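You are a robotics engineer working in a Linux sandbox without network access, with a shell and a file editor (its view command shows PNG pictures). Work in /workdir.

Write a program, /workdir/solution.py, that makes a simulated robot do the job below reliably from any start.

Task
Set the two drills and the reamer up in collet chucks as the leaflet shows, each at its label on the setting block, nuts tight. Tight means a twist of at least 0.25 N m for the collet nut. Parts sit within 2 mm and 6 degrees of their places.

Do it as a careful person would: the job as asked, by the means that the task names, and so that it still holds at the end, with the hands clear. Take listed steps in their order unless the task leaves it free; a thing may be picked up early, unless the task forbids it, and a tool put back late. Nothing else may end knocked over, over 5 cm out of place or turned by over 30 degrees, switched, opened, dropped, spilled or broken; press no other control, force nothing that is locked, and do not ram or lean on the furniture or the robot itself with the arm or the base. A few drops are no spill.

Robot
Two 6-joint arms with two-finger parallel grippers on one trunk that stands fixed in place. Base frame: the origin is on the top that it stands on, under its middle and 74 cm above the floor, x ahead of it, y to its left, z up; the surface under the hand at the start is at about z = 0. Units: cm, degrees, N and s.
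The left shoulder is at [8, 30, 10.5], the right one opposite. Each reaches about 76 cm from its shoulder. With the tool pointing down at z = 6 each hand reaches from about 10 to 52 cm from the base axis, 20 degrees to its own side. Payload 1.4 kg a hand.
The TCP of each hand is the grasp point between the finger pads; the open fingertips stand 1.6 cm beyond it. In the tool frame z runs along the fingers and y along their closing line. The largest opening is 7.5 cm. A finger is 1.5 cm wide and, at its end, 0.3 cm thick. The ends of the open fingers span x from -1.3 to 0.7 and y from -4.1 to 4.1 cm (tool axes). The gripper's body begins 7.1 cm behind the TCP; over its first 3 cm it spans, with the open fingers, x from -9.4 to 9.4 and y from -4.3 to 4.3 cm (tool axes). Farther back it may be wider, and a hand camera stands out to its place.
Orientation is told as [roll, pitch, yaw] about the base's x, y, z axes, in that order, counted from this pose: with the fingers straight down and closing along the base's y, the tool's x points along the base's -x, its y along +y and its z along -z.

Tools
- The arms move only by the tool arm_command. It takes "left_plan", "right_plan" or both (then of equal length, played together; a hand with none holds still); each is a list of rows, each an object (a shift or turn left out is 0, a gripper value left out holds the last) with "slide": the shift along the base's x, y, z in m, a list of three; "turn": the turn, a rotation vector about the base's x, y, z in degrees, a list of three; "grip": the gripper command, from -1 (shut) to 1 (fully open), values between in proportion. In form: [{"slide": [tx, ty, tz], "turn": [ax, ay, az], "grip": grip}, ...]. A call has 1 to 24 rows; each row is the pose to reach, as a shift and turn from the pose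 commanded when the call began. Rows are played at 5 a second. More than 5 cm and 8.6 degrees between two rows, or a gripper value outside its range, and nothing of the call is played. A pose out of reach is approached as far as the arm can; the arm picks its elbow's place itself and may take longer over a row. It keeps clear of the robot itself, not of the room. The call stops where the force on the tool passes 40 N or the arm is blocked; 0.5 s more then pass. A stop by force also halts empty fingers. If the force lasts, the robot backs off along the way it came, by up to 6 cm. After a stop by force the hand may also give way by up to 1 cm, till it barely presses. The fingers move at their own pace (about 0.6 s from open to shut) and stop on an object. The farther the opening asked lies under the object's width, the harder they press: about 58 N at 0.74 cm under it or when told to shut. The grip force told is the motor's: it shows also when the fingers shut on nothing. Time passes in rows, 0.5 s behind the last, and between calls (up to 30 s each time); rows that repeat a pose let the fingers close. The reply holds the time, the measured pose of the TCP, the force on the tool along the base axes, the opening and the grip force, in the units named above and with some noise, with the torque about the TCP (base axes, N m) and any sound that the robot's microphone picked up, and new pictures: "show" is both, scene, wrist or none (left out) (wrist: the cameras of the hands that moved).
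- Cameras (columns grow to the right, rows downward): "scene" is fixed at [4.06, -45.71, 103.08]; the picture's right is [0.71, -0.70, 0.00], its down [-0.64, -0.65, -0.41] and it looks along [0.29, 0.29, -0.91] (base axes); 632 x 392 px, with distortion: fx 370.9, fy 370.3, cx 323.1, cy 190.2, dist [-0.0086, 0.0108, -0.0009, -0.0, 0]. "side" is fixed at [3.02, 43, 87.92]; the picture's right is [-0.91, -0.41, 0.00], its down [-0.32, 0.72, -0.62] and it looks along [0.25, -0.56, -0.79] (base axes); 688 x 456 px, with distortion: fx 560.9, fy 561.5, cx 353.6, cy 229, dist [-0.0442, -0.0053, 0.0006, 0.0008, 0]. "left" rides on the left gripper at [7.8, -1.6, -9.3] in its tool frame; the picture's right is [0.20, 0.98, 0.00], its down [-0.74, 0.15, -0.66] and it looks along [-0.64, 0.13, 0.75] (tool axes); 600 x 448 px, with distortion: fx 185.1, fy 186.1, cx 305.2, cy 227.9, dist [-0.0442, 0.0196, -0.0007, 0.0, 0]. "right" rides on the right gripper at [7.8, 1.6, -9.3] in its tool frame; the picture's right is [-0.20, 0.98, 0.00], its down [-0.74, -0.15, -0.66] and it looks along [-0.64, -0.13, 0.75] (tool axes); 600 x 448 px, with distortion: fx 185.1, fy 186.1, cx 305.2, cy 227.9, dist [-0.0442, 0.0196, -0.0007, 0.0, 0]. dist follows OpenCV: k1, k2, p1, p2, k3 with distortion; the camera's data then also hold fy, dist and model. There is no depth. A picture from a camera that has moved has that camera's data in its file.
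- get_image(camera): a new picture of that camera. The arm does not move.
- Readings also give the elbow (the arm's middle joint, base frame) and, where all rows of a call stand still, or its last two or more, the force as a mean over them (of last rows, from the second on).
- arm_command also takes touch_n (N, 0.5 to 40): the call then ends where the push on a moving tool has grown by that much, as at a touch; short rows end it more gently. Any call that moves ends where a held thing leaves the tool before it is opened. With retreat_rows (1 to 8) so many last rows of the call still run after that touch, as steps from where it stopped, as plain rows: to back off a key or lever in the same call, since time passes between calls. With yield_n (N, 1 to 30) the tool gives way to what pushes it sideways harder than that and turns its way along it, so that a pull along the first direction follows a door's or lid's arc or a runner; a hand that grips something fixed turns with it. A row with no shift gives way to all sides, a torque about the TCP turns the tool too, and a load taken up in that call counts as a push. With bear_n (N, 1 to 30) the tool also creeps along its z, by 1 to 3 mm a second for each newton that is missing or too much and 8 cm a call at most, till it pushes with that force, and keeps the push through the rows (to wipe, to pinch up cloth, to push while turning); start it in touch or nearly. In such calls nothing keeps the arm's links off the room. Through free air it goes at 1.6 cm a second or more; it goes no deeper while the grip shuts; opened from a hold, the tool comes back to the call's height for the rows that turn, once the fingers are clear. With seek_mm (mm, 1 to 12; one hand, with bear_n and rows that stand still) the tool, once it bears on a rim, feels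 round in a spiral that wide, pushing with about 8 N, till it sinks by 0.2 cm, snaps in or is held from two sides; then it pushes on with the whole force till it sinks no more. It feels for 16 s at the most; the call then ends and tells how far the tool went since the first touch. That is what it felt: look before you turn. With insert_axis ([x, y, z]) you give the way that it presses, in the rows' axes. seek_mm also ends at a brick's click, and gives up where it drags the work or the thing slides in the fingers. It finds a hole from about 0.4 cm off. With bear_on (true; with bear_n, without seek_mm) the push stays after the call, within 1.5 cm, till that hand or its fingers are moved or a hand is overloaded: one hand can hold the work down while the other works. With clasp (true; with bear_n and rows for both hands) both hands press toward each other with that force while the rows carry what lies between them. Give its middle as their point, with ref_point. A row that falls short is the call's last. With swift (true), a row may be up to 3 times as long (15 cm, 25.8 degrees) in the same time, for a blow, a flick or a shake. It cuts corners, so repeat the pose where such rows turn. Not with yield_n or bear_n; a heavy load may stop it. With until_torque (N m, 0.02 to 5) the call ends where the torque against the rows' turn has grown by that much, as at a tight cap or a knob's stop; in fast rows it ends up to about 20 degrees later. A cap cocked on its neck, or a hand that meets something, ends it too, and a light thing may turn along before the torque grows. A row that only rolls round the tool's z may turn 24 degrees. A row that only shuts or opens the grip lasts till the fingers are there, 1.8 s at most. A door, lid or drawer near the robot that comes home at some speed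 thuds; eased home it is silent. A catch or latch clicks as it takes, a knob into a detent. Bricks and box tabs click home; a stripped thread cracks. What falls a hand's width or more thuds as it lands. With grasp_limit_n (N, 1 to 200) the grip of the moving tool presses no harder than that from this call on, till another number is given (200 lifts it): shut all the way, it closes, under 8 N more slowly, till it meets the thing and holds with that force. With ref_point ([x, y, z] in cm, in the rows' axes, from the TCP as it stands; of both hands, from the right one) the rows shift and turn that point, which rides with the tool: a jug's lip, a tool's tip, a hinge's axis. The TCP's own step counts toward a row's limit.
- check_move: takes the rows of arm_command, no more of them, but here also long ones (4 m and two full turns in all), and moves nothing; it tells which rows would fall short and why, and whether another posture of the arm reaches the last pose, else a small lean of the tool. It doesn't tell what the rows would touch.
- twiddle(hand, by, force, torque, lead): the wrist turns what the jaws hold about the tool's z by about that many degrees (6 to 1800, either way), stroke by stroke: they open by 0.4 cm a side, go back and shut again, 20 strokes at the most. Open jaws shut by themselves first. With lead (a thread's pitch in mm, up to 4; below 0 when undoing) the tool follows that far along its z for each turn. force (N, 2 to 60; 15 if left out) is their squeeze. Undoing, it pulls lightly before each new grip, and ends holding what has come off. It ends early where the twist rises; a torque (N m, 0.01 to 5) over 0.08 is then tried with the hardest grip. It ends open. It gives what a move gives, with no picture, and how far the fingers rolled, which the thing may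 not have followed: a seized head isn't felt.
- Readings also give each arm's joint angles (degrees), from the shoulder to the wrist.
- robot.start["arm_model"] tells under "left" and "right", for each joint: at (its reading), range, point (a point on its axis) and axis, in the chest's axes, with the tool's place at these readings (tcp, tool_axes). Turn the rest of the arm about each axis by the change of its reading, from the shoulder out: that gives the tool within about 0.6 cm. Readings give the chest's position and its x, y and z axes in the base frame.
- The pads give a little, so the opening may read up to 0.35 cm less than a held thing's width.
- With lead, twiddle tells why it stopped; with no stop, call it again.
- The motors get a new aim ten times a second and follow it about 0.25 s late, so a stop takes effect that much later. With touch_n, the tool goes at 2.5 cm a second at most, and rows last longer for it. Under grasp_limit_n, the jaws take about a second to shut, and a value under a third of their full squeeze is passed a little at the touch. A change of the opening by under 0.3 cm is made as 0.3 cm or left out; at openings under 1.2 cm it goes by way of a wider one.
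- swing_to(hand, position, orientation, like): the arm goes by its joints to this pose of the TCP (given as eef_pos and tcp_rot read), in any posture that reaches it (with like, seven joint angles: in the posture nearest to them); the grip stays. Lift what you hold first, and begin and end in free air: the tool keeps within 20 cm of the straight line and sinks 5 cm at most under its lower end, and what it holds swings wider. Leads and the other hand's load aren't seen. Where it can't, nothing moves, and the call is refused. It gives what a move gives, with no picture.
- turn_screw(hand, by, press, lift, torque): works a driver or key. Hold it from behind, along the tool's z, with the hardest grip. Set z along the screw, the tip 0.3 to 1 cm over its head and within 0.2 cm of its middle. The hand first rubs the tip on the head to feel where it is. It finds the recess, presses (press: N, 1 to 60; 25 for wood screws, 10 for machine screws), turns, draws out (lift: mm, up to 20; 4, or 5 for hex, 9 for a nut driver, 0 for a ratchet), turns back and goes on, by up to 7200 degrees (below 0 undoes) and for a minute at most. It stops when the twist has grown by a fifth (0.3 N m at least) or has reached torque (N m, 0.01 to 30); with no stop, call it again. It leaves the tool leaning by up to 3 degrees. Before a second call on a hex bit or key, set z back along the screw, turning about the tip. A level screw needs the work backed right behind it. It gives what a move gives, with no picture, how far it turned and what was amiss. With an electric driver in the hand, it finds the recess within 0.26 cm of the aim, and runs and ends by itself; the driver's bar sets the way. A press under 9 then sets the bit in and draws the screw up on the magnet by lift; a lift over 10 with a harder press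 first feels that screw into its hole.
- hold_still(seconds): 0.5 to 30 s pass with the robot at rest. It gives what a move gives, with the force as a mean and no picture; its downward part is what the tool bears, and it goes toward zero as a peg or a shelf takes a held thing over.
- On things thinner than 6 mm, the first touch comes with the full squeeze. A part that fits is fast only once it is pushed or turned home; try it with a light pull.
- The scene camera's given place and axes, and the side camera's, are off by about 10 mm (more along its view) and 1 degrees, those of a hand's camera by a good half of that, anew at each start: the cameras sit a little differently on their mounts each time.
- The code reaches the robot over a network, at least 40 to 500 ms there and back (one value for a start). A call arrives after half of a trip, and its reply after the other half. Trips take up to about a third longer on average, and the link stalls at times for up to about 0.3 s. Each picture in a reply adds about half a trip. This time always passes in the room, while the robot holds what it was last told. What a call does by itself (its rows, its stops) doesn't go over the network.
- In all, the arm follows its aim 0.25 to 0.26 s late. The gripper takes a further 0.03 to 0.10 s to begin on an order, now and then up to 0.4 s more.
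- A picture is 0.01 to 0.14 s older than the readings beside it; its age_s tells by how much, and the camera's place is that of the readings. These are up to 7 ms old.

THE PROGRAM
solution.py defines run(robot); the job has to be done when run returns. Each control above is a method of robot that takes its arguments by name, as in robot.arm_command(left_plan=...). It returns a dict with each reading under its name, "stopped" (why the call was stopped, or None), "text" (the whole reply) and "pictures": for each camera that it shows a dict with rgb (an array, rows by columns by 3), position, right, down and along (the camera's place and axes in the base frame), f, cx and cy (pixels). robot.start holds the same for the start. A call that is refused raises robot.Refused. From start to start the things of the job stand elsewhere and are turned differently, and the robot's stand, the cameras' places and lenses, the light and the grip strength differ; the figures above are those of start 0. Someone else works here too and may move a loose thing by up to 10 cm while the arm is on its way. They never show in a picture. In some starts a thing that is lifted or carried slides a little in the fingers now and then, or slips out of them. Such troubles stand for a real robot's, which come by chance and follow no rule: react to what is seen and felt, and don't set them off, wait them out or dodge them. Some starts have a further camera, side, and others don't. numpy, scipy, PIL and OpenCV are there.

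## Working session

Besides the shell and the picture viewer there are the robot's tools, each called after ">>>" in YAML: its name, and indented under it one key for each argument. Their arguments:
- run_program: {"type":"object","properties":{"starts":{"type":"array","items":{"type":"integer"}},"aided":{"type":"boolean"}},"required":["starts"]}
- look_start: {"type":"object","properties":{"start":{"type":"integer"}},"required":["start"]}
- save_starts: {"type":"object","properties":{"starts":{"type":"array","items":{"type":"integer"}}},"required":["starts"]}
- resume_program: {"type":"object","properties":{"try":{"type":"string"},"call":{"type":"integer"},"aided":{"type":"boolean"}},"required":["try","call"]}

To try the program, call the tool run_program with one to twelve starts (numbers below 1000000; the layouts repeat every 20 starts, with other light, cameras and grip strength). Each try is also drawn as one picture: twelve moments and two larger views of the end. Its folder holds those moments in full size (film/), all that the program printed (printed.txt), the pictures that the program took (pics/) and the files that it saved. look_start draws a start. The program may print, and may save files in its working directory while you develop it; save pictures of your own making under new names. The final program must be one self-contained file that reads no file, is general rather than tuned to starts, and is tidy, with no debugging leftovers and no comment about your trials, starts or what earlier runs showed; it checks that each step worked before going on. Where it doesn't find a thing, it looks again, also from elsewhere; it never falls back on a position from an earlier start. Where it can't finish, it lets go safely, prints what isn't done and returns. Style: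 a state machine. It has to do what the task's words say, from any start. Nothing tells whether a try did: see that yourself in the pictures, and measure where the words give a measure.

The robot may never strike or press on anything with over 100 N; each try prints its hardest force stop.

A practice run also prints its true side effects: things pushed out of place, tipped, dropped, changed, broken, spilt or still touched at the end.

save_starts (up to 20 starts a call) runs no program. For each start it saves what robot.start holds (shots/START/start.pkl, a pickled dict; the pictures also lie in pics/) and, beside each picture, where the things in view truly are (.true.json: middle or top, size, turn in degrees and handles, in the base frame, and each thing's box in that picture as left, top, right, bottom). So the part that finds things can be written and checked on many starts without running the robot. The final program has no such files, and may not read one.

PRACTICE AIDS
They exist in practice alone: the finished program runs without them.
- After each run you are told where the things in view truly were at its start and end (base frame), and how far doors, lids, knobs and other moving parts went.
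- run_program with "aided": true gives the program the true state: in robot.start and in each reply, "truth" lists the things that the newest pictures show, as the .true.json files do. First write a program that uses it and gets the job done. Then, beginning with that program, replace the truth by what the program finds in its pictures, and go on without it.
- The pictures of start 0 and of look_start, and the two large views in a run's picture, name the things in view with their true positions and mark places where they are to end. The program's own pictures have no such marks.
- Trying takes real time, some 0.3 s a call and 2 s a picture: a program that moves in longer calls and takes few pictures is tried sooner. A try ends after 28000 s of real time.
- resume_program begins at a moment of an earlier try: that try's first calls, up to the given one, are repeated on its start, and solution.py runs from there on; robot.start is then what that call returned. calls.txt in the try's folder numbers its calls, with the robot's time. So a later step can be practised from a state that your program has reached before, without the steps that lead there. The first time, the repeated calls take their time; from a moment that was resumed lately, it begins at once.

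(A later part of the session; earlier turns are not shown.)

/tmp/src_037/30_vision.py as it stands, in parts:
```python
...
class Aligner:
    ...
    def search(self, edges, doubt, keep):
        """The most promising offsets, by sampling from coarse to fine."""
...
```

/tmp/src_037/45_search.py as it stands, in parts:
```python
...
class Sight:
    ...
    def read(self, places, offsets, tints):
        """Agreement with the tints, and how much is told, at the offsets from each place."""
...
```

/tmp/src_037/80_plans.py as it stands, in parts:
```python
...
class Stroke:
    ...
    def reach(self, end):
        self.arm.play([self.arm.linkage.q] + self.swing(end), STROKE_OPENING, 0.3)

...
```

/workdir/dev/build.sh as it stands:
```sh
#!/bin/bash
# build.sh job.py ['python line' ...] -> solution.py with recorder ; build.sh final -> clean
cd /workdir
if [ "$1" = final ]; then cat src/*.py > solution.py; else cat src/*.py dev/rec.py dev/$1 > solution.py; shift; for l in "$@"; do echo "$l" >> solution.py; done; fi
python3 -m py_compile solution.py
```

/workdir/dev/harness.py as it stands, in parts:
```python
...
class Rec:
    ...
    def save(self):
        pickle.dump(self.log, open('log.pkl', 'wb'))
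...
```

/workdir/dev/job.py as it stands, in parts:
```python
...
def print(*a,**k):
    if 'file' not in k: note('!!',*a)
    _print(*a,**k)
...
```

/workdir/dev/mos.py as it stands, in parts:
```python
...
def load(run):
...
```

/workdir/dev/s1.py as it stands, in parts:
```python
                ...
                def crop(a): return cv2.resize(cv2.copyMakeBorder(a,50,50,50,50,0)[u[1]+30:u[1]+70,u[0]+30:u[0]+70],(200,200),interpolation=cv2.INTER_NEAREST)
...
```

```bash
cd /workdir; grep -E '!!|plan |accept|END|play p' runs/037_start322/notes.txt | sed -e 's/  */ /g' -e 's/true-est.*->/->/' | cut -c1-150 | head -50; cat > /tmp/z5.py <<'E'
exec(open('/workdir/dev/replay.py').read())
import re
L=load('037_start322')
for i,(n,k,o) in enumerate(L):
    m=re.search(r'hand out of reach[^\n]*',o.get('text',''))
    if m: print(i,m[0][-90:])
E
python3 /tmp/z5.py
```

```text
[72] play p [20.32 22.72 3.71] w 5.27 F [ 0. -0.3 0.2] T [0. 0. 0.]
[73] play p [20.32 22.72 3.71] w 5.27 F [0.4 0.3 0.3] T [ 0.04 -0.04 0.05]
[74] play p [20.32 22.73 3.71] w 5.27 F [-0.2 0. -0.2] T [0. 0.03 0.01]
[74] !! grasp: the hand does not get to the chuck
[76] plan left chuck [24.54 22.99 2.08] yaw -98.3 tilt 90.3 -> 0 pitch -60 tilt 42
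[79] play p [20.25 22.63 3.68] w 5.27 F [0.1 0.5 0.3] T [-0.02 0. -0.02]
[80] play p [20.23 22.71 3.59] w 5.27 F [-0.9 0.1 0.4] T [ 0.01 0.03 -0.01]
[81] play p [20.23 22.72 3.59] w 5.27 F [0.1 0.4 0.6] T [-0.01 0. 0.01]
[81] !! grasp: the hand does not get to the chuck
[83] plan right chuck [36.39 7.87 4.45] yaw 44.9 tilt 0.9 -> 1 pitch 25 tilt 26
[88] play p [36.31 7.96 7.91] w 5.27 F [-1.45 -1.7 -0.17] T [-0.01 0.01 0.01]
[94] play p [ 40.99 -18.77 8.63] w 3.13 F [1. 0.6 0.7] T [-0.1 0.08 0. ]
[96] plan left chuck [24.41 22.92 2.11] yaw -98.3 tilt 90.2 -> 0 pitch -60 tilt 42
[100] play p [20.1 22.59 3.63] w 5.27 F [ 0. -1.3 0.3] T [0.01 0.02 0.02]
[101] play p [20.09 22.59 3.63] w 5.27 F [-0.3 0.2 -0.3] T [0.01 0.03 0.04]
[102] play p [20.09 22.6 3.63] w 5.27 F [-1.2 0.5 0.7] T [ 0. -0.02 0.04]
[102] !! grasp: the hand does not get to the chuck
[104] plan left chuck [24.41 22.92 2.1 ] yaw -98.2 tilt 90.2 -> 0 pitch -60 tilt 42
[107] play p [20.17 22.73 3.64] w 5.27 F [-0.6 -1.6 -0.5] T [-0.02 0.02 0. ]
[108] play p [20.16 22.74 3.64] w 5.27 F [ 0. -0.6 0.8] T [0.01 0.03 0.02]
[109] play p [20.16 22.74 3.64] w 5.27 F [ 0.1 -0.1 0.3] T [ 0.02 0.01 -0.01]
[109] !! grasp: the hand does not get to the chuck
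[111] plan left chuck [24.41 22.92 2.09] yaw -98.3 tilt 90.1 -> None pitch -90 tilt 0
[114] play p [24.07 22.86 2.2 ] w 6.66 F [-0.07 0.23 0.56] T [-0.02 0. 0.03]
[118] play p [29.98 18.19 2.21] w 4.9 F [1.8 0. 0.6] T [-0.08 0.01 0. ]
[120] plan left chuck [29.96 18.03 2.03] yaw 135.4 tilt 91.2 -> None pitch 75 tilt 16
[124] play p [32.15 20.48 2.21] w 5.3 F [ 0.49 0.29 -0.1 ] T [ 0.02 -0.01 -0.02]
[143] play p [ 34.7 -12.8 12.24] w 3.16 F [-0.5 1. -2.4] T [ 0.06 0.02 -0.04]
[157] play p [ 34.73 -12.89 11.67] w 3.16 F [ 0.4 0.5 -3.3] T [ 0. -0.08 0. ]
[159] play p [ 34.64 -12.97 9.71] w 3.16 F [-0.2 0.9 -1.4] T [ 0.16 -0.02 -0.03]
[165] plan right chuck [ 34.85 -12.8 6.07] yaw 58.0 tilt 0.0 -> 0 pitch 15 tilt 15
[168] play p [ 34.86 -12.89 9.36] w 5.3 F [-1.27 -0.77 -0.68] T [ 0.03 -0.03 0. ]
[174] play p [ 34.71 -12.74 8.63] w 3.2 F [ 0.8 -0.4 0.6] T [-0.01 0.12 -0.01]
[176] END t=422 cpu=34 rss=220
72 m can: row 4 (row 4: the arm would meet the robot's body; short by 0.8 cm and 0.0 degrees)
73 m can: row 1 (row 1: the arm would meet the robot's body; short by 0.4 cm and 0.0 degrees)
74 m can: row 1 (row 1: the arm would meet the robot's body; short by 0.4 cm and 0.0 degrees)
79 m can: row 5 (row 5: the arm would meet the robot's body; short by 0.9 cm and 0.0 degrees)
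80 m can: row 1 (row 1: the arm would meet the robot's body; short by 0.4 cm and 0.0 degrees)
81 m can: row 1 (row 1: the arm would meet the robot's body; short by 0.3 cm and 0.0 degrees)
100 m can: row 4 (row 4: the arm would meet the robot's body; short by 0.4 cm and 0.0 degrees)
101 m can: row 1 (row 1: the arm would meet the robot's body; short by 0.4 cm and 0.0 degrees)
102 m can: row 1 (row 1: the arm would meet the robot's body; short by 0.4 cm and 0.0 degrees)
107 m can: row 4 (row 4: the arm would meet the robot's body; short by 0.7 cm and 0.0 degrees)
108 m can: row 2 (row 2: the arm would meet the robot's body; short by 0.7 cm and 0.0 degrees)
109 m can: row 1 (row 1: the arm would meet the robot's body; short by 0.4 cm and 0.0 degrees)
```

View /workdir/runs/037_start322/film.png

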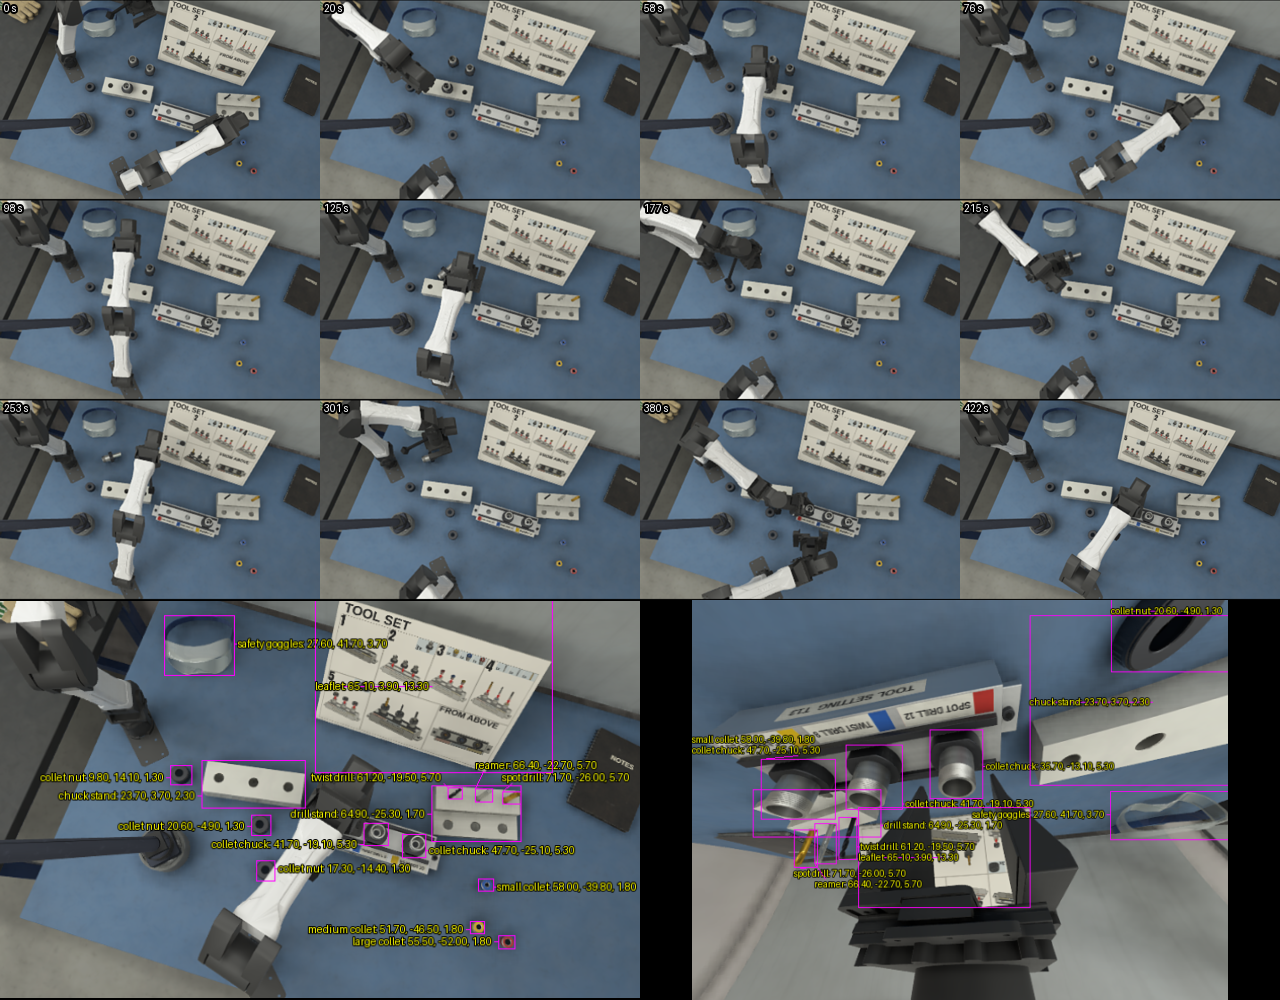

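```bash
cd /workdir && dev/build.sh final && cp solution.py dev/solution_038.txt && rm -rf /tmp/src_038 && cp -r src /tmp/src_038 && wc -l solution.py && awk 'length>120' solution.py | wc -l; grep -nE "open\(|pickle|truth|imwrite|imread|np\.load|DROP|LIMIT|RESUME|note\(" solution.py; grep -nE "^(import|from) " solution.py; grep -n "print(" solution.py | cut -c1-130; python3 -m pyflakes solution.py 2>&1 | head -5; python3 -c "import solution; print(solution.run)"; tail -3 solution.py; ls runs | grep -E "start30[0-9][0-9]$"
```

```text
2925 solution.py
0
191:UPPER_ARM, FOREARM, WRIST_DROP, WRIST_MOTOR = 26.4, vec(24.5, 0, 6.0), 7.4, 7.5
211:    wrist, lean = knuckle - R[:, 2] * WRIST_DROP, side * R[:, 0]
225:    out = np.hypot(wrist[0], wrist[1]) - 2 + WRIST_DROP * np.sin(pitch)
226:    up = wrist[2] - 10.5 + WRIST_DROP * np.cos(pitch)
7:import itertools
8:from contextlib import contextmanager, suppress
9:from dataclasses import dataclass, replace
10:from enum import Enum, auto
11:from functools import cache, partial
13:import cv2
14:import numpy as np
15:from scipy.optimize import linear_sum_assignment
16:from scipy.spatial import ConvexHull, cKDTree
2496:            print(f'{self.state.name.lower()}: {trouble}')
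2913:                print(f'Not done at the {colour} label:', ', '.join(undone) or 'the nut is not tight')
python3.13: No module named pyflakes
<function run at 0x7fc454f5c900>

def run(robot):
    Job(robot).run()
```

>>> run_program:
  starts: [3000,3001,3002,3003,3004,3005,3006,3007,3008,3009]
  aided: false

```text
start 3000: the program ran to its end; ended at 1305 s after 418 calls; force stops 0; side effects: none; picture: runs/038_start3000/film.png
truly, at the start (base frame, cm): collet chuck middle [46.1, 18.6, 5.1], turned -111.0 degrees; large collet middle [19.3, -49.2, 1.8], turned 59.0 degrees; spot drill middle [43.9, -54.8, 5.7], turned -80.0 degrees; collet chuck middle [52.5, 0.5, 2.4], turned 78.0 degrees; small collet middle [19.4, -56.2, 1.8], turned 115.0 degrees; twist drill middle [41.8, -42.6, 5.7], turned -80.0 degrees; collet chuck middle [37.5, -6.8, 2.4], turned 38.0 degrees; medium collet middle [13.9, -41.8, 1.8], turned -141.0 degrees; reamer middle [42.9, -48.7, 5.7], turned -80.0 degrees; collet nut middle [12.4, 9.1, 1.3], turned 178.0 degrees; collet nut middle [26.6, 11.8, 1.3], turned -85.0 degrees; collet nut middle [14.7, -4.7, 1.3], turned 28.0 degrees; chuck stand middle [43.3, 11.4, 2.3], turned -111.0 degrees; drill stand middle [39.9, -49.2, 1.7], turned -80.0 degrees; safety goggles middle [64.0, 35.0, 3.7], turned -70.0 degrees; notebook middle [61.0, -68.0, 0.7], turned -102.0 degrees
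truly, at the end (base frame, cm): collet chuck middle [31.0, -18.0, 5.3], turned -92.0 degrees; large collet middle [31.0, -9.5, 9.2], turned 157.0 degrees; spot drill middle [31.0, -9.5, 11.7], turned 31.0 degrees; collet chuck middle [31.0, -9.5, 5.3], turned 88.0 degrees; small collet middle [31.0, -17.9, 9.2], turned -163.0 degrees; twist drill middle [31.0, -18.0, 11.7], turned -28.0 degrees; collet chuck middle [31.0, -26.5, 5.3], turned -92.0 degrees; medium collet middle [31.0, -26.5, 9.2], turned -169.0 degrees; reamer middle [31.0, -26.5, 11.7], turned -59.0 degrees; collet nut middle [31.0, -26.5, 10.0], turned 87.0 degrees; collet nut middle [31.0, -9.5, 10.0], turned -121.0 degrees; collet nut middle [31.0, -18.0, 10.0], turned -45.0 degrees; drill stand middle [39.9, -49.2, 1.7], turned -80.0 degrees
carry: the medium collet has slipped out of the fingers
lift: the large collet has slipped out of the fingers
lift: the spot drill has slid through the fingers and stayed in its hole

start 3001: the program ran to its end; ended at 1010 s after 325 calls; force stops 0; side effects: none; picture: runs/038_start3001/film.png
truly, at the start (base frame, cm): collet chuck middle [44.8, 30.8, 4.5], turned 89.0 degrees; large collet middle [26.6, -44.7, 1.8], turned 48.0 degrees; spot drill middle [46.5, -48.7, 5.7], turned -71.0 degrees; collet chuck middle [49.9, 14.1, 4.5], turned -115.0 degrees; small collet middle [18.5, -56.4, 1.8], turned -85.0 degrees; twist drill middle [42.5, -37.0, 5.7], turned -71.0 degrees; collet chuck middle [39.0, 4.2, 5.1], turned -90.0 degrees; medium collet middle [24.5, -35.9, 1.8], turned -168.0 degrees; reamer middle [44.5, -42.8, 5.7], turned -71.0 degrees; collet nut middle [20.3, 21.2, 1.3], turned -146.0 degrees;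 collet nut middle [26.6, 13.7, 1.3], turned -179.0 degrees; collet nut middle [22.8, 6.1, 1.3], turned -73.0 degrees; drill stand middle [41.6, -43.8, 1.7], turned -71.0 degrees; chuck stand middle [39.0, 12.0, 2.3], turned -90.0 degrees; safety goggles middle [64.0, 35.0, 3.7], turned -70.0 degrees; notebook middle [61.0, -68.0, 0.7], turned -102.0 degrees
truly, at the end (base frame, cm): collet chuck middle [31.0, -9.5, 5.3], turned 88.0 degrees; large collet middle [31.0, -9.5, 9.2], turned 115.0 degrees; spot drill middle [31.0, -9.5, 11.7], turned -5.0 degrees; collet chuck middle [31.0, -18.0, 5.3], turned -92.0 degrees; small collet middle [31.0, -18.0, 9.2], turned -2.0 degrees; twist drill middle [31.0, -18.0, 11.7], turned -35.0 degrees; collet chuck middle [31.0, -26.5, 5.3], turned -92.0 degrees; medium collet middle [31.0, -26.5, 9.2], turned -148.0 degrees; reamer middle [31.0, -26.5, 11.7], turned -36.0 degrees; collet nut middle [31.0, -9.5, 10.0], turned 168.0 degrees; collet nut middle [31.0, -18.0, 10.0], turned 124.0 degrees; collet nut middle [31.0, -26.5, 10.0], turned -149.0 degrees; drill stand middle [41.6, -43.8, 1.7], turned -71.0 degrees
insert: the left arm cannot reach along its way

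start 3002: the program ran to its end; ended at 1046 s after 350 calls; force stops 0; side effects: none; picture: runs/038_start3002/film.png
truly, at the start (base frame, cm): collet chuck middle [32.3, 14.4, 4.5], turned -1.0 degrees; large collet middle [55.5, -52.0, 1.8], turned 28.0 degrees; spot drill middle [71.7, -26.0, 5.7], turned -32.0 degrees; collet chuck middle [24.5, 4.5, 5.1], turned -39.0 degrees; small collet middle [58.0, -39.8, 1.8], turned -7.0 degrees; twist drill middle [61.2, -19.5, 5.7], turned -32.0 degrees; collet chuck middle [37.1, 7.5, 4.5], turned -135.0 degrees; medium collet middle [51.7, -46.5, 1.8], turned -126.0 degrees; reamer middle [66.4, -22.7, 5.7], turned -32.0 degrees; collet nut middle [9.8, 14.1, 1.3], turned 23.0 degrees; collet nut middle [17.3, -14.4, 1.3], turned -158.0 degrees; collet nut middle [20.6, -4.9, 1.3], turned -159.0 degrees; safety goggles middle [27.6, 41.7, 3.7], turned -25.0 degrees; drill stand middle [64.9, -25.3, 1.7], turned -32.0 degrees; chuck stand middle [24.5, 4.5, 2.3], turned -39.0 degrees; leaflet middle [65.1, 3.9, 13.3], turned -46.0 degrees
truly, at the end (base frame, cm): collet chuck middle [35.7, -13.1, 5.3], turned -47.0 degrees; large collet middle [35.7, -13.1, 9.2], turned 90.0 degrees; spot drill middle [35.7, -13.1, 11.7], turned -13.0 degrees; collet chuck middle [47.8, -25.1, 5.3], turned -47.0 degrees; small collet middle [41.8, -19.1, 9.2], turned 3.0 degrees; twist drill middle [41.7, -19.1, 11.7], turned -17.0 degrees; collet chuck middle [41.7, -19.1, 5.3], turned 133.0 degrees; medium collet middle [47.8, -25.1, 9.2], turned -107.0 degrees; reamer middle [47.8, -25.1, 11.7], turned 136.0 degrees; collet nut middle [41.7, -19.1, 10.0], turned -74.0 degrees; collet nut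 middle [35.7, -13.1, 10.0], turned -166.0 degrees; collet nut middle [47.8, -25.1, 10.0], turned 118.0 degrees; safety goggles middle [27.6, 41.7, 3.7], turned -25.0 degrees
carry: the reamer has slipped out of the fingers

start 3003: the program ran to its end; ended at 969 s after 314 calls; force stops 0; side effects: none; picture: runs/038_start3003/film.png
truly, at the start (base frame, cm): collet chuck middle [32.3, 18.6, 4.5], turned 149.0 degrees; large collet middle [20.4, -56.0, 1.8], turned -40.0 degrees; spot drill middle [40.8, -64.2, 5.7], turned -106.0 degrees; collet chuck middle [25.0, 3.0, 2.1], turned -96.0 degrees; small collet middle [14.6, -60.1, 1.8], turned -23.0 degrees; twist drill middle [44.2, -52.3, 5.7], turned -106.0 degrees; collet chuck middle [46.6, -11.2, 4.5], turned 88.0 degrees; medium collet middle [26.7, -43.1, 1.8], turned 127.0 degrees; reamer middle [42.5, -58.3, 5.7], turned -106.0 degrees; collet nut middle [20.2, 8.9, 1.3], turned 92.0 degrees; collet nut middle [10.6, 0.2, 1.3], turned -1.0 degrees; collet nut middle [15.5, -13.7, 1.3], turned 109.0 degrees; drill stand middle [39.6, -57.5, 1.7], turned -106.0 degrees; safety goggles middle [64.0, 25.0, 3.7], turned -70.0 degrees; chuck stand middle [37.9, 0.1, 2.3], turned -91.0 degrees; leaflet middle [61.6, -23.4, 13.3], turned -89.0 degrees
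truly, at the end (base frame, cm): collet chuck middle [31.0, -28.0, 5.3], turned 88.0 degrees; large collet middle [31.0, -19.5, 9.2], turned 39.0 degrees; spot drill middle [31.0, -19.5, 11.7], turned -38.0 degrees; collet chuck middle [31.0, -19.5, 5.3], turned 88.0 degrees; small collet middle [31.0, -28.0, 9.2], turned 58.0 degrees; twist drill middle [31.0, -28.0, 11.7], turned -76.0 degrees; collet chuck middle [31.0, -36.5, 5.3], turned 88.0 degrees; medium collet middle [31.0, -36.5, 9.2], turned -174.0 degrees; reamer middle [31.0, -36.5, 11.7], turned -98.0 degrees; collet nut middle [31.0, -36.5, 10.0], turned -24.0 degrees; collet nut middle [31.0, -19.5, 10.0], turned -168.0 degrees; collet nut middle [31.0, -28.0, 10.0], turned 50.0 degrees; drill stand middle [39.5, -57.5, 1.7], turned -106.0 degrees
grasp: the hand does not get to the nut

start 3004: the program ran to its end; ended at 878 s after 308 calls; force stops 0; side effects: none; picture: runs/038_start3004/film.png
truly, at the start (base frame, cm): collet chuck middle [44.9, 24.7, 4.5], turned 87.0 degrees; large collet middle [11.7, -47.6, 1.8], turned 165.0 degrees; spot drill middle [37.0, -53.2, 5.7], turned -90.0 degrees; collet chuck middle [40.3, 6.4, 5.1], turned -95.0 degrees; small collet middle [29.2, -60.4, 1.8], turned -87.0 degrees; twist drill middle [37.0, -40.8, 5.7], turned -90.0 degrees; collet chuck middle [39.6, -1.3, 5.1], turned -95.0 degrees; medium collet middle [24.4, -38.2, 1.8], turned 105.0 degrees; reamer middle [37.0, -47.0, 5.7], turned -90.0 degrees; collet nut middle [31.2, 17.3, 1.3], turned -118.0 degrees; collet nut middle [22.5, 18.0, 1.3], turned 98.0 degrees; collet nut middle [26.5, 4.0, 1.3], turned 129.0 degrees; drill stand middle [34.0, -47.0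, 1.7], turned -90.0 degrees; safety goggles middle [64.0, 35.0, 3.7], turned -70.0 degrees; chuck stand middle [40.3, 6.4, 2.3], turned -95.0 degrees; leaflet middle [60.6, -25.7, 13.3], turned -89.0 degrees
truly, at the end (base frame, cm): collet chuck middle [31.0, -9.5, 5.3], turned 88.0 degrees; large collet middle [31.0, -9.5, 9.2], turned -48.0 degrees; spot drill middle [31.0, -9.5, 11.7], turned -10.0 degrees; collet chuck middle [31.0, -18.0, 5.3], turned -92.0 degrees; small collet middle [31.0, -18.0, 9.2], turned -6.0 degrees; twist drill middle [31.0, -18.0, 11.7], turned -39.0 degrees; collet chuck middle [31.0, -26.5, 5.3], turned -92.0 degrees; medium collet middle [31.0, -26.5, 9.2], turned 151.0 degrees; reamer middle [31.0, -26.6, 11.7], turned -71.0 degrees; collet nut middle [31.0, -9.5, 10.0], turned -147.0 degrees; collet nut middle [31.0, -18.0, 10.0], turned 9.0 degrees; collet nut middle [31.0, -26.5, 10.0], turned 55.0 degrees; drill stand middle [34.0, -47.0, 1.7], turned -90.0 degrees

start 3005: the program ran to its end; ended at 987 s after 343 calls; force stops 0; side effects: none; picture: runs/038_start3005/film.png
truly, at the start (base frame, cm): collet chuck middle [51.2, 11.3, 4.5], turned 167.0 degrees; large collet middle [30.0, -46.4, 2.2], turned -108.0 degrees; spot drill middle [33.9, -54.2, 5.7], turned -108.0 degrees; collet chuck middle [21.6, 4.9, 2.1], turned 85.0 degrees; small collet middle [13.0, -56.4, 1.8], turned 90.0 degrees; twist drill middle [37.6, -42.4, 5.7], turned -108.0 degrees; collet chuck middle [41.1, -16.7, 4.5], turned 34.0 degrees; medium collet middle [16.4, -33.0, 1.8], turned -31.0 degrees; reamer middle [35.7, -48.3, 5.7], turned -108.0 degrees; collet nut middle [17.0, 20.4, 1.3],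 turned 30.0 degrees; collet nut middle [15.8, 9.3, 1.3], turned 161.0 degrees; collet nut middle [15.2, -0.6, 1.3], turned 55.0 degrees; drill stand middle [32.9, -47.4, 1.7], turned -108.0 degrees; safety goggles middle [59.0, 30.0, 3.7], turned -70.0 degrees; chuck stand middle [33.8, 9.5, 2.3], turned -94.0 degrees; leaflet middle [58.6, -30.3, 13.3], turned -83.0 degrees
truly, at the end (base frame, cm): collet chuck middle [26.0, -23.0, 5.3], turned 88.0 degrees; large collet middle [26.0, -14.5, 9.2], turned -59.0 degrees; spot drill middle [26.0, -14.5, 11.7], turned -27.0 degrees; collet chuck middle [26.0, -14.5, 5.3], turned -92.0 degrees; small collet middle [26.0, -23.0, 9.2], turned -175.0 degrees; twist drill middle [26.0, -23.0, 11.7], turned -81.0 degrees; collet chuck middle [26.0, -31.5, 5.3], turned 88.0 degrees; medium collet middle [26.0, -31.5, 9.2], turned 155.0 degrees; reamer middle [26.0, -31.6, 11.7], turned -85.0 degrees; collet nut middle [26.0, -14.5, 10.0], turned -21.0 degrees; collet nut middle [26.0, -23.0, 10.0], turned 84.0 degrees; collet nut middle [26.0, -31.5, 10.0], turned -46.0 degrees; drill stand middle [32.9, -47.4, 1.7], turned -108.0 degrees
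approach: the chuck is not where it was

start 3006: the program ran to its end; ended at 828 s after 298 calls; force stops 0; side effects: none; picture: runs/038_start3006/film.png
truly, at the start (base frame, cm): collet chuck middle [36.5, 5.7, 4.5], turned 62.0 degrees; large collet middle [27.6, -60.2, 1.8], turned 174.0 degrees; spot drill middle [41.3, -57.5, 5.7], turned -113.0 degrees; collet chuck middle [46.6, 4.0, 5.1], turned -92.0 degrees; small collet middle [20.4, -62.6, 1.8], turned -20.0 degrees; twist drill middle [46.1, -46.1, 5.7], turned -113.0 degrees; collet chuck middle [46.3, -3.7, 5.1], turned -92.0 degrees; medium collet middle [19.7, -32.2, 1.8], turned 136.0 degrees; reamer middle [43.7, -51.8, 5.7], turned -113.0 degrees; collet nut middle [16.3, 19.7, 1.3], turned 11.0 degrees; collet nut middle [14.7, -4.0, 1.3], turned -156.0 degrees; collet nut middle [29.6, -8.6, 1.3], turned -83.0 degrees; safety goggles middle [64.0, 25.0, 3.7], turned -70.0 degrees; drill stand middle [40.9, -50.6, 1.7], turned -113.0 degrees; leaflet middle [65.3, -31.1, 13.3], turned -91.0 degrees; chuck stand middle [46.6, 4.0, 2.3], turned -92.0 degrees
truly, at the end (base frame, cm): collet chuck middle [31.0, -36.5, 5.3], turned -92.0 degrees; large collet middle [31.0, -19.5, 9.2], turned -110.0 degrees; spot drill middle [31.0, -19.5, 11.7], turned -48.0 degrees; collet chuck middle [31.0, -19.5, 5.3], turned -92.0 degrees; small collet middle [31.0, -28.0, 9.2], turned 42.0 degrees; twist drill middle [31.0, -28.0, 11.7], turned -78.0 degrees; collet chuck middle [31.0, -28.0, 5.3], turned -92.0 degrees; medium collet middle [31.0, -36.5, 9.2], turned 179.0 degrees; reamer middle [31.0, -36.5, 11.7], turned -99.0 degrees; collet nut middle [31.0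, -28.0, 10.0], turned -82.0 degrees; collet nut middle [31.0, -36.5, 10.0], turned 94.0 degrees; collet nut middle [31.0, -19.5, 10.0], turned -162.0 degrees; drill stand middle [40.9, -50.6, 1.7], turned -113.0 degrees

start 3007: the program ran to its end; ended at 1036 s after 346 calls; force stops 0; side effects: none; picture: runs/038_start3007/film.png
truly, at the start (base frame, cm): collet chuck middle [38.6, 19.9, 4.5], turned -51.0 degrees; large collet middle [18.0, -56.3, 1.8], turned 56.0 degrees; spot drill middle [44.4, -55.1, 5.7], turned -79.0 degrees; collet chuck middle [32.7, 6.9, 2.4], turned -116.0 degrees; small collet middle [38.6, -65.3, 1.8], turned -10.0 degrees; twist drill middle [42.2, -42.9, 5.7], turned -79.0 degrees; collet chuck middle [40.0, -6.8, 5.1], turned -113.0 degrees; medium collet middle [26.0, -42.3, 1.8], turned 179.0 degrees; reamer middle [43.3, -49.0, 5.7], turned -79.0 degrees; collet nut middle [24.1, 11.2, 1.3], turned -118.0 degrees; collet nut middle [15.9, 0.2, 1.3], turned 42.0 degrees; collet nut middle [28.1, -6.1, 1.3], turned 97.0 degrees; safety goggles middle [64.0, 25.0, 3.7], turned -70.0 degrees; drill stand middle [40.3, -49.6, 1.7], turned -79.0 degrees; chuck stand middle [43.0, 0.3, 2.3], turned -113.0 degrees; leaflet middle [62.0, -35.5, 13.3], turned -94.0 degrees
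truly, at the end (base frame, cm): collet chuck middle [31.0, -19.5, 5.3], turned -92.0 degrees; large collet middle [31.0, -19.5, 9.2], turned 167.0 degrees; spot drill middle [31.0, -19.5, 11.7], turned -22.0 degrees; collet chuck middle [31.0, -36.5, 5.3], turned 88.0 degrees; small collet middle [31.0, -28.0, 9.2], turned 38.0 degrees; twist drill middle [31.0, -28.0, 11.7], turned -73.0 degrees; collet chuck middle [31.0, -28.0, 5.3], turned -92.0 degrees; medium collet middle [31.0, -36.6, 9.2], turned -86.0 degrees; reamer middle [31.0, -36.6, 11.7], turned -81.0 degrees; collet nut middle [31.0, -19.5, 10.0], turned -177.0 degrees; collet nut middle [31.0, -36.5, 10.0], turned -64.0 degrees; collet nut middle [31.0, -28.0, 10.0], turned 37.0 degrees; drill stand middle [40.3, -49.6, 1.7], turned -79.0 degrees
grasp: the large collet is not where it was

start 3008: the program ran to its end; ended at 911 s after 315 calls; force stops 0; side effects: none; picture: runs/038_start3008/film.png
truly, at the start (base frame, cm): collet chuck middle [58.6, 16.2, 4.5], turned 19.0 degrees; large collet middle [30.8, -46.0, 1.8], turned -153.0 degrees; spot drill middle [43.4, -49.9, 5.7], turned -99.0 degrees; collet chuck middle [37.1, 11.8, 5.1], turned -95.0 degrees; small collet middle [39.9, -60.0, 1.8], turned -97.0 degrees; twist drill middle [45.4, -37.6, 5.7], turned -99.0 degrees; collet chuck middle [40.2, -7.0, 4.5], turned 49.0 degrees; medium collet middle [26.9, -34.9, 1.8], turned 178.0 degrees; reamer middle [44.4, -43.7, 5.7], turned -99.0 degrees; collet nut middle [25.0, 25.1, 1.3], turned -81.0 degrees; collet nut middle [17.9, 2.1, 1.3], turned -140.0 degrees; collet nut middle [18.2, -8.8, 1.3], turned 173.0 degrees; drill stand middle [41.4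, -43.3, 1.7], turned -99.0 degrees; chuck stand middle [37.1, 11.8, 2.3], turned -95.0 degrees; safety goggles middle [64.0, 35.0, 3.7], turned -70.0 degrees; notebook middle [61.0, -68.0, 0.7], turned -102.0 degrees
truly, at the end (base frame, cm): collet chuck middle [31.0, -9.5, 5.3], turned 88.0 degrees; large collet middle [31.0, -9.5, 9.2], turned -87.0 degrees; spot drill middle [31.0, -9.5, 11.7], turned -35.0 degrees; collet chuck middle [31.0, -18.0, 5.3], turned -92.0 degrees; twist drill middle [31.0, -18.0, 11.7], turned -61.0 degrees; collet chuck middle [31.0, -26.5, 5.3], turned 88.0 degrees; medium collet middle [31.0, -26.5, 9.2], turned -175.0 degrees; reamer middle [31.0, -26.5, 11.7], turned -76.0 degrees; collet nut middle [31.0, -9.5, 10.0], turned -175.0 degrees; collet nut middle [31.0, -26.5, 10.0], turned 132.0 degrees; collet nut middle [31.0, -18.0, 10.0], turned 112.0 degrees; drill stand middle [41.4, -43.3, 1.7], turned -99.0 degrees
approach: the chuck is not where it was
approach: the chuck is not where it was

start 3009: the program ran to its end; ended at 906 s after 321 calls; force stops 0; side effects: none; picture: runs/038_start3009/film.png
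truly, at the start (base frame, cm): collet chuck middle [26.3, 29.8, 4.5], turned 116.0 degrees; large collet middle [21.2, -53.6, 1.8], turned 9.0 degrees; spot drill middle [35.5, -56.9, 5.7], turned -92.0 degrees; collet chuck middle [25.5, 14.4, 4.5], turned 173.0 degrees; small collet middle [22.3, -47.6, 1.8], turned 102.0 degrees; twist drill middle [36.0, -44.5, 5.7], turned -92.0 degrees; collet chuck middle [39.7, -4.6, 5.1], turned -75.0 degrees; medium collet middle [26.4, -41.9, 1.8], turned -93.0 degrees; reamer middle [35.7, -50.7, 5.7], turned -92.0 degrees; collet nut middle [16.8, 18.3, 1.3], turned -14.0 degrees; collet nut middle [20.9, -5.6, 1.3], turned 4.0 degrees; collet nut middle [27.1, -3.1, 1.3], turned 3.0 degrees; drill stand middle [32.7, -50.6, 1.7], turned -92.0 degrees; safety goggles middle [59.0, 30.0, 3.7], turned -70.0 degrees; chuck stand middle [37.7, 2.9, 2.3], turned -75.0 degrees; leaflet middle [60.9, -28.5, 13.3], turned -90.0 degrees
truly, at the end (base frame, cm): collet chuck middle [26.0, -14.5, 5.3], turned 88.0 degrees; large collet middle [26.0, -14.5, 9.2], turned 107.0 degrees; spot drill middle [26.0, -14.5, 11.7], turned -11.0 degrees; collet chuck middle [26.0, -23.0, 5.3], turned 88.0 degrees; small collet middle [26.0, -23.0, 9.2], turned -178.0 degrees; twist drill middle [26.0, -23.0, 11.7], turned -44.0 degrees; collet chuck middle [26.0, -31.5, 5.3], turned -92.0 degrees; medium collet middle [26.0, -31.5, 9.2], turned -81.0 degrees; reamer middle [26.0, -31.5, 11.7], turned -72.0 degrees; collet nut middle [26.0, -31.5, 10.0], turned -113.0 degrees; collet nut middle [26.0, -14.5, 10.0], turned -24.0 degrees; collet nut middle [26.0, -23.0, 10.0], turned -46.0 degrees; drill stand middle [32.7, -50.6,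 1.7], turned -92.0 degrees
```

```bash
cd /workdir; cmp solution.py dev/solution_038.txt && echo "solution.py is the tested clean build"; grep -l "Not done" runs/038_*/printed.txt; ls runs/038_start3008 runs/038_start3008/film; ls runs/038_start3008/pics | grep png | awk '{printf "%s ",$0}' | fold -w 200; echo; python3 - <<'E'
from PIL import Image, ImageDraw
import glob
ims=[]
for d in sorted(glob.glob('/workdir/runs/038_*')):
    im=Image.open(d+'/film.png').convert('RGB'); w,h=im.size
    t=im.crop((960,400,1280,600)).resize((480,300),Image.LANCZOS); ImageDraw.Draw(t).text((420,4),d[-4:],fill='yellow'); ims.append(t)
o=Image.new('RGB',(480*4,300*3))
for i,t in enumerate(ims): o.paste(t,(480*(i%4),300*(i//4)))
o.save('/workdir/v/ends038.png')
E
cat dev/pp.py
```

```text
solution.py is the tested clean build
runs/038_start3008:
calls.txt
film
film.png
pics
printed.txt
solution.py

runs/038_start3008/film:
00_0s.png
01_42s.png
02_84s.png
03_108s.png
04_152s.png
05_208s.png
06_294s.png
07_412s.png
08_573s.png
09_678s.png
10_797s.png
11_911s.png
000_left.png 000_right.png 000_scene.png 000_side.png 001_right.png 002_right.png 004_right.png 007_left.png 008_left.png 009_left.png 013_scene.png 014_right.png 016_right.png 017_right.png 019_right
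.png 021_right.png 025_right.png 026_right.png 027_right.png 029_right.png 030_right.png 033_right.png 034_right.png 036_right.png 037_right.png 041_right.png 043_right.png 044_right.png 046_right.png
 047_right.png 050_right.png 053_left.png 056_left.png 061_scene.png 062_left.png 063_left.png 065_left.png 068_left.png 073_scene.png 074_left.png 075_left.png 077_left.png 079_left.png 082_left.png 
086_left.png 087_left.png 088_left.png 090_left.png 092_left.png 096_right.png 097_right.png 102_right.png 103_right.png 104_right.png 105_right.png 106_right.png 109_right.png 110_right.png 111_right
.png 114_right.png 115_right.png 117_right.png 118_right.png 119_right.png 121_right.png 122_right.png 123_right.png 127_right.png 128_right.png 129_right.png 130_right.png 131_right.png 133_right.png
 135_right.png 136_right.png 139_right.png 140_right.png 144_right.png 145_left.png 146_right.png 147_left.png 148_right.png 149_left.png 150_right.png 151_left.png 152_right.png 153_left.png 155_righ
t.png 158_left.png 161_right.png 162_right.png 166_right.png 167_right.png 170_right.png 171_left.png 172_right.png 173_left.png 174_right.png 175_left.png 176_right.png 177_left.png 178_right.png 180
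_left.png 182_right.png 184_left.png 187_right.png 188_right.png 192_right.png 193_right.png 196_right.png 197_left.png 198_right.png 199_left.png 200_right.png 201_left.png 202_right.png 204_left.png
 205_right.png 206_left.png 208_right.png 210_left.png 215_right.png 216_right.png 219_right.png 220_right.png 221_right.png 222_right.png 223_right.png 225_right.png 227_right.png 264_right.png 265_r
ight.png 266_right.png 269_right.png 270_right.png 272_right.png 273_right.png 274_right.png 276_right.png 277_right.png 314_right.png 316_left.png 317_left.png 321_left.png 322_left.png 323_left.png 
324_left.png 325_left.png 327_left.png 330_right.png 365_right.png 
# pp.py RUN cols scale name[:x0,y0,x1,y1] ... : pictures of a clean run by file number, e.g. 183r
import sys,cv2,numpy as np
sys.path.insert(0,'/workdir/dev')
from mos import sheet
run,cols,k=sys.argv[1],int(sys.argv[2]),float(sys.argv[3]); ims=[]
for a in sys.argv[4:]:
    f=a.split(':'); im=cv2.imread('/workdir/runs/%s/pics/%s_%s.png'%(run,f[0][:-1].zfill(3),dict(r='right',l='left',S='scene',D='side')[f[0][-1]]))
    if len(f)>1: x0,y0,x1,y1=map(int,f[1].split(',')); im=im[y0:y1,x0:x1]
    im=cv2.resize(im,None,fx=k,fy=k,interpolation=cv2.INTER_CUBIC); cv2.putText(im,f[0],(3,18),0,0.6,(0,255,255),2); ims.append(im)
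sheet(ims,cols,'/workdir/v/o.png')
```

View /workdir/runs/038_start3008/film.png

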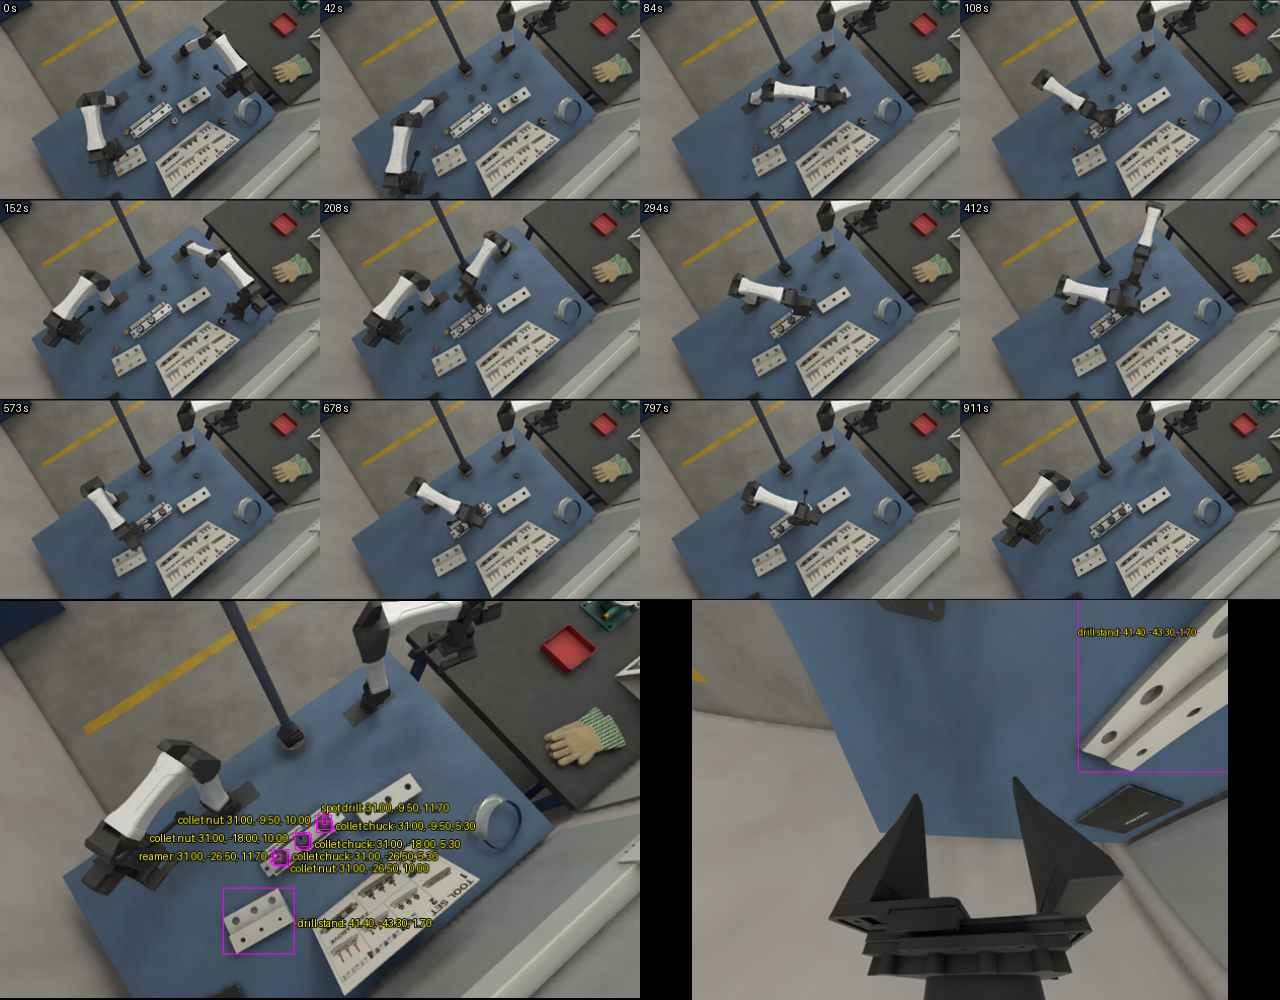

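```bash
cd /workdir && python3 dev/pp.py 038_start3008 3 0.95 111r 182r 184l 219r 314r 365r && python3 - <<'E'
from PIL import Image
a=Image.open('/workdir/v/o.png'); print(a.size); a.save('/workdir/v/c3008.png')
E
```

```text
(1710, 852)
```

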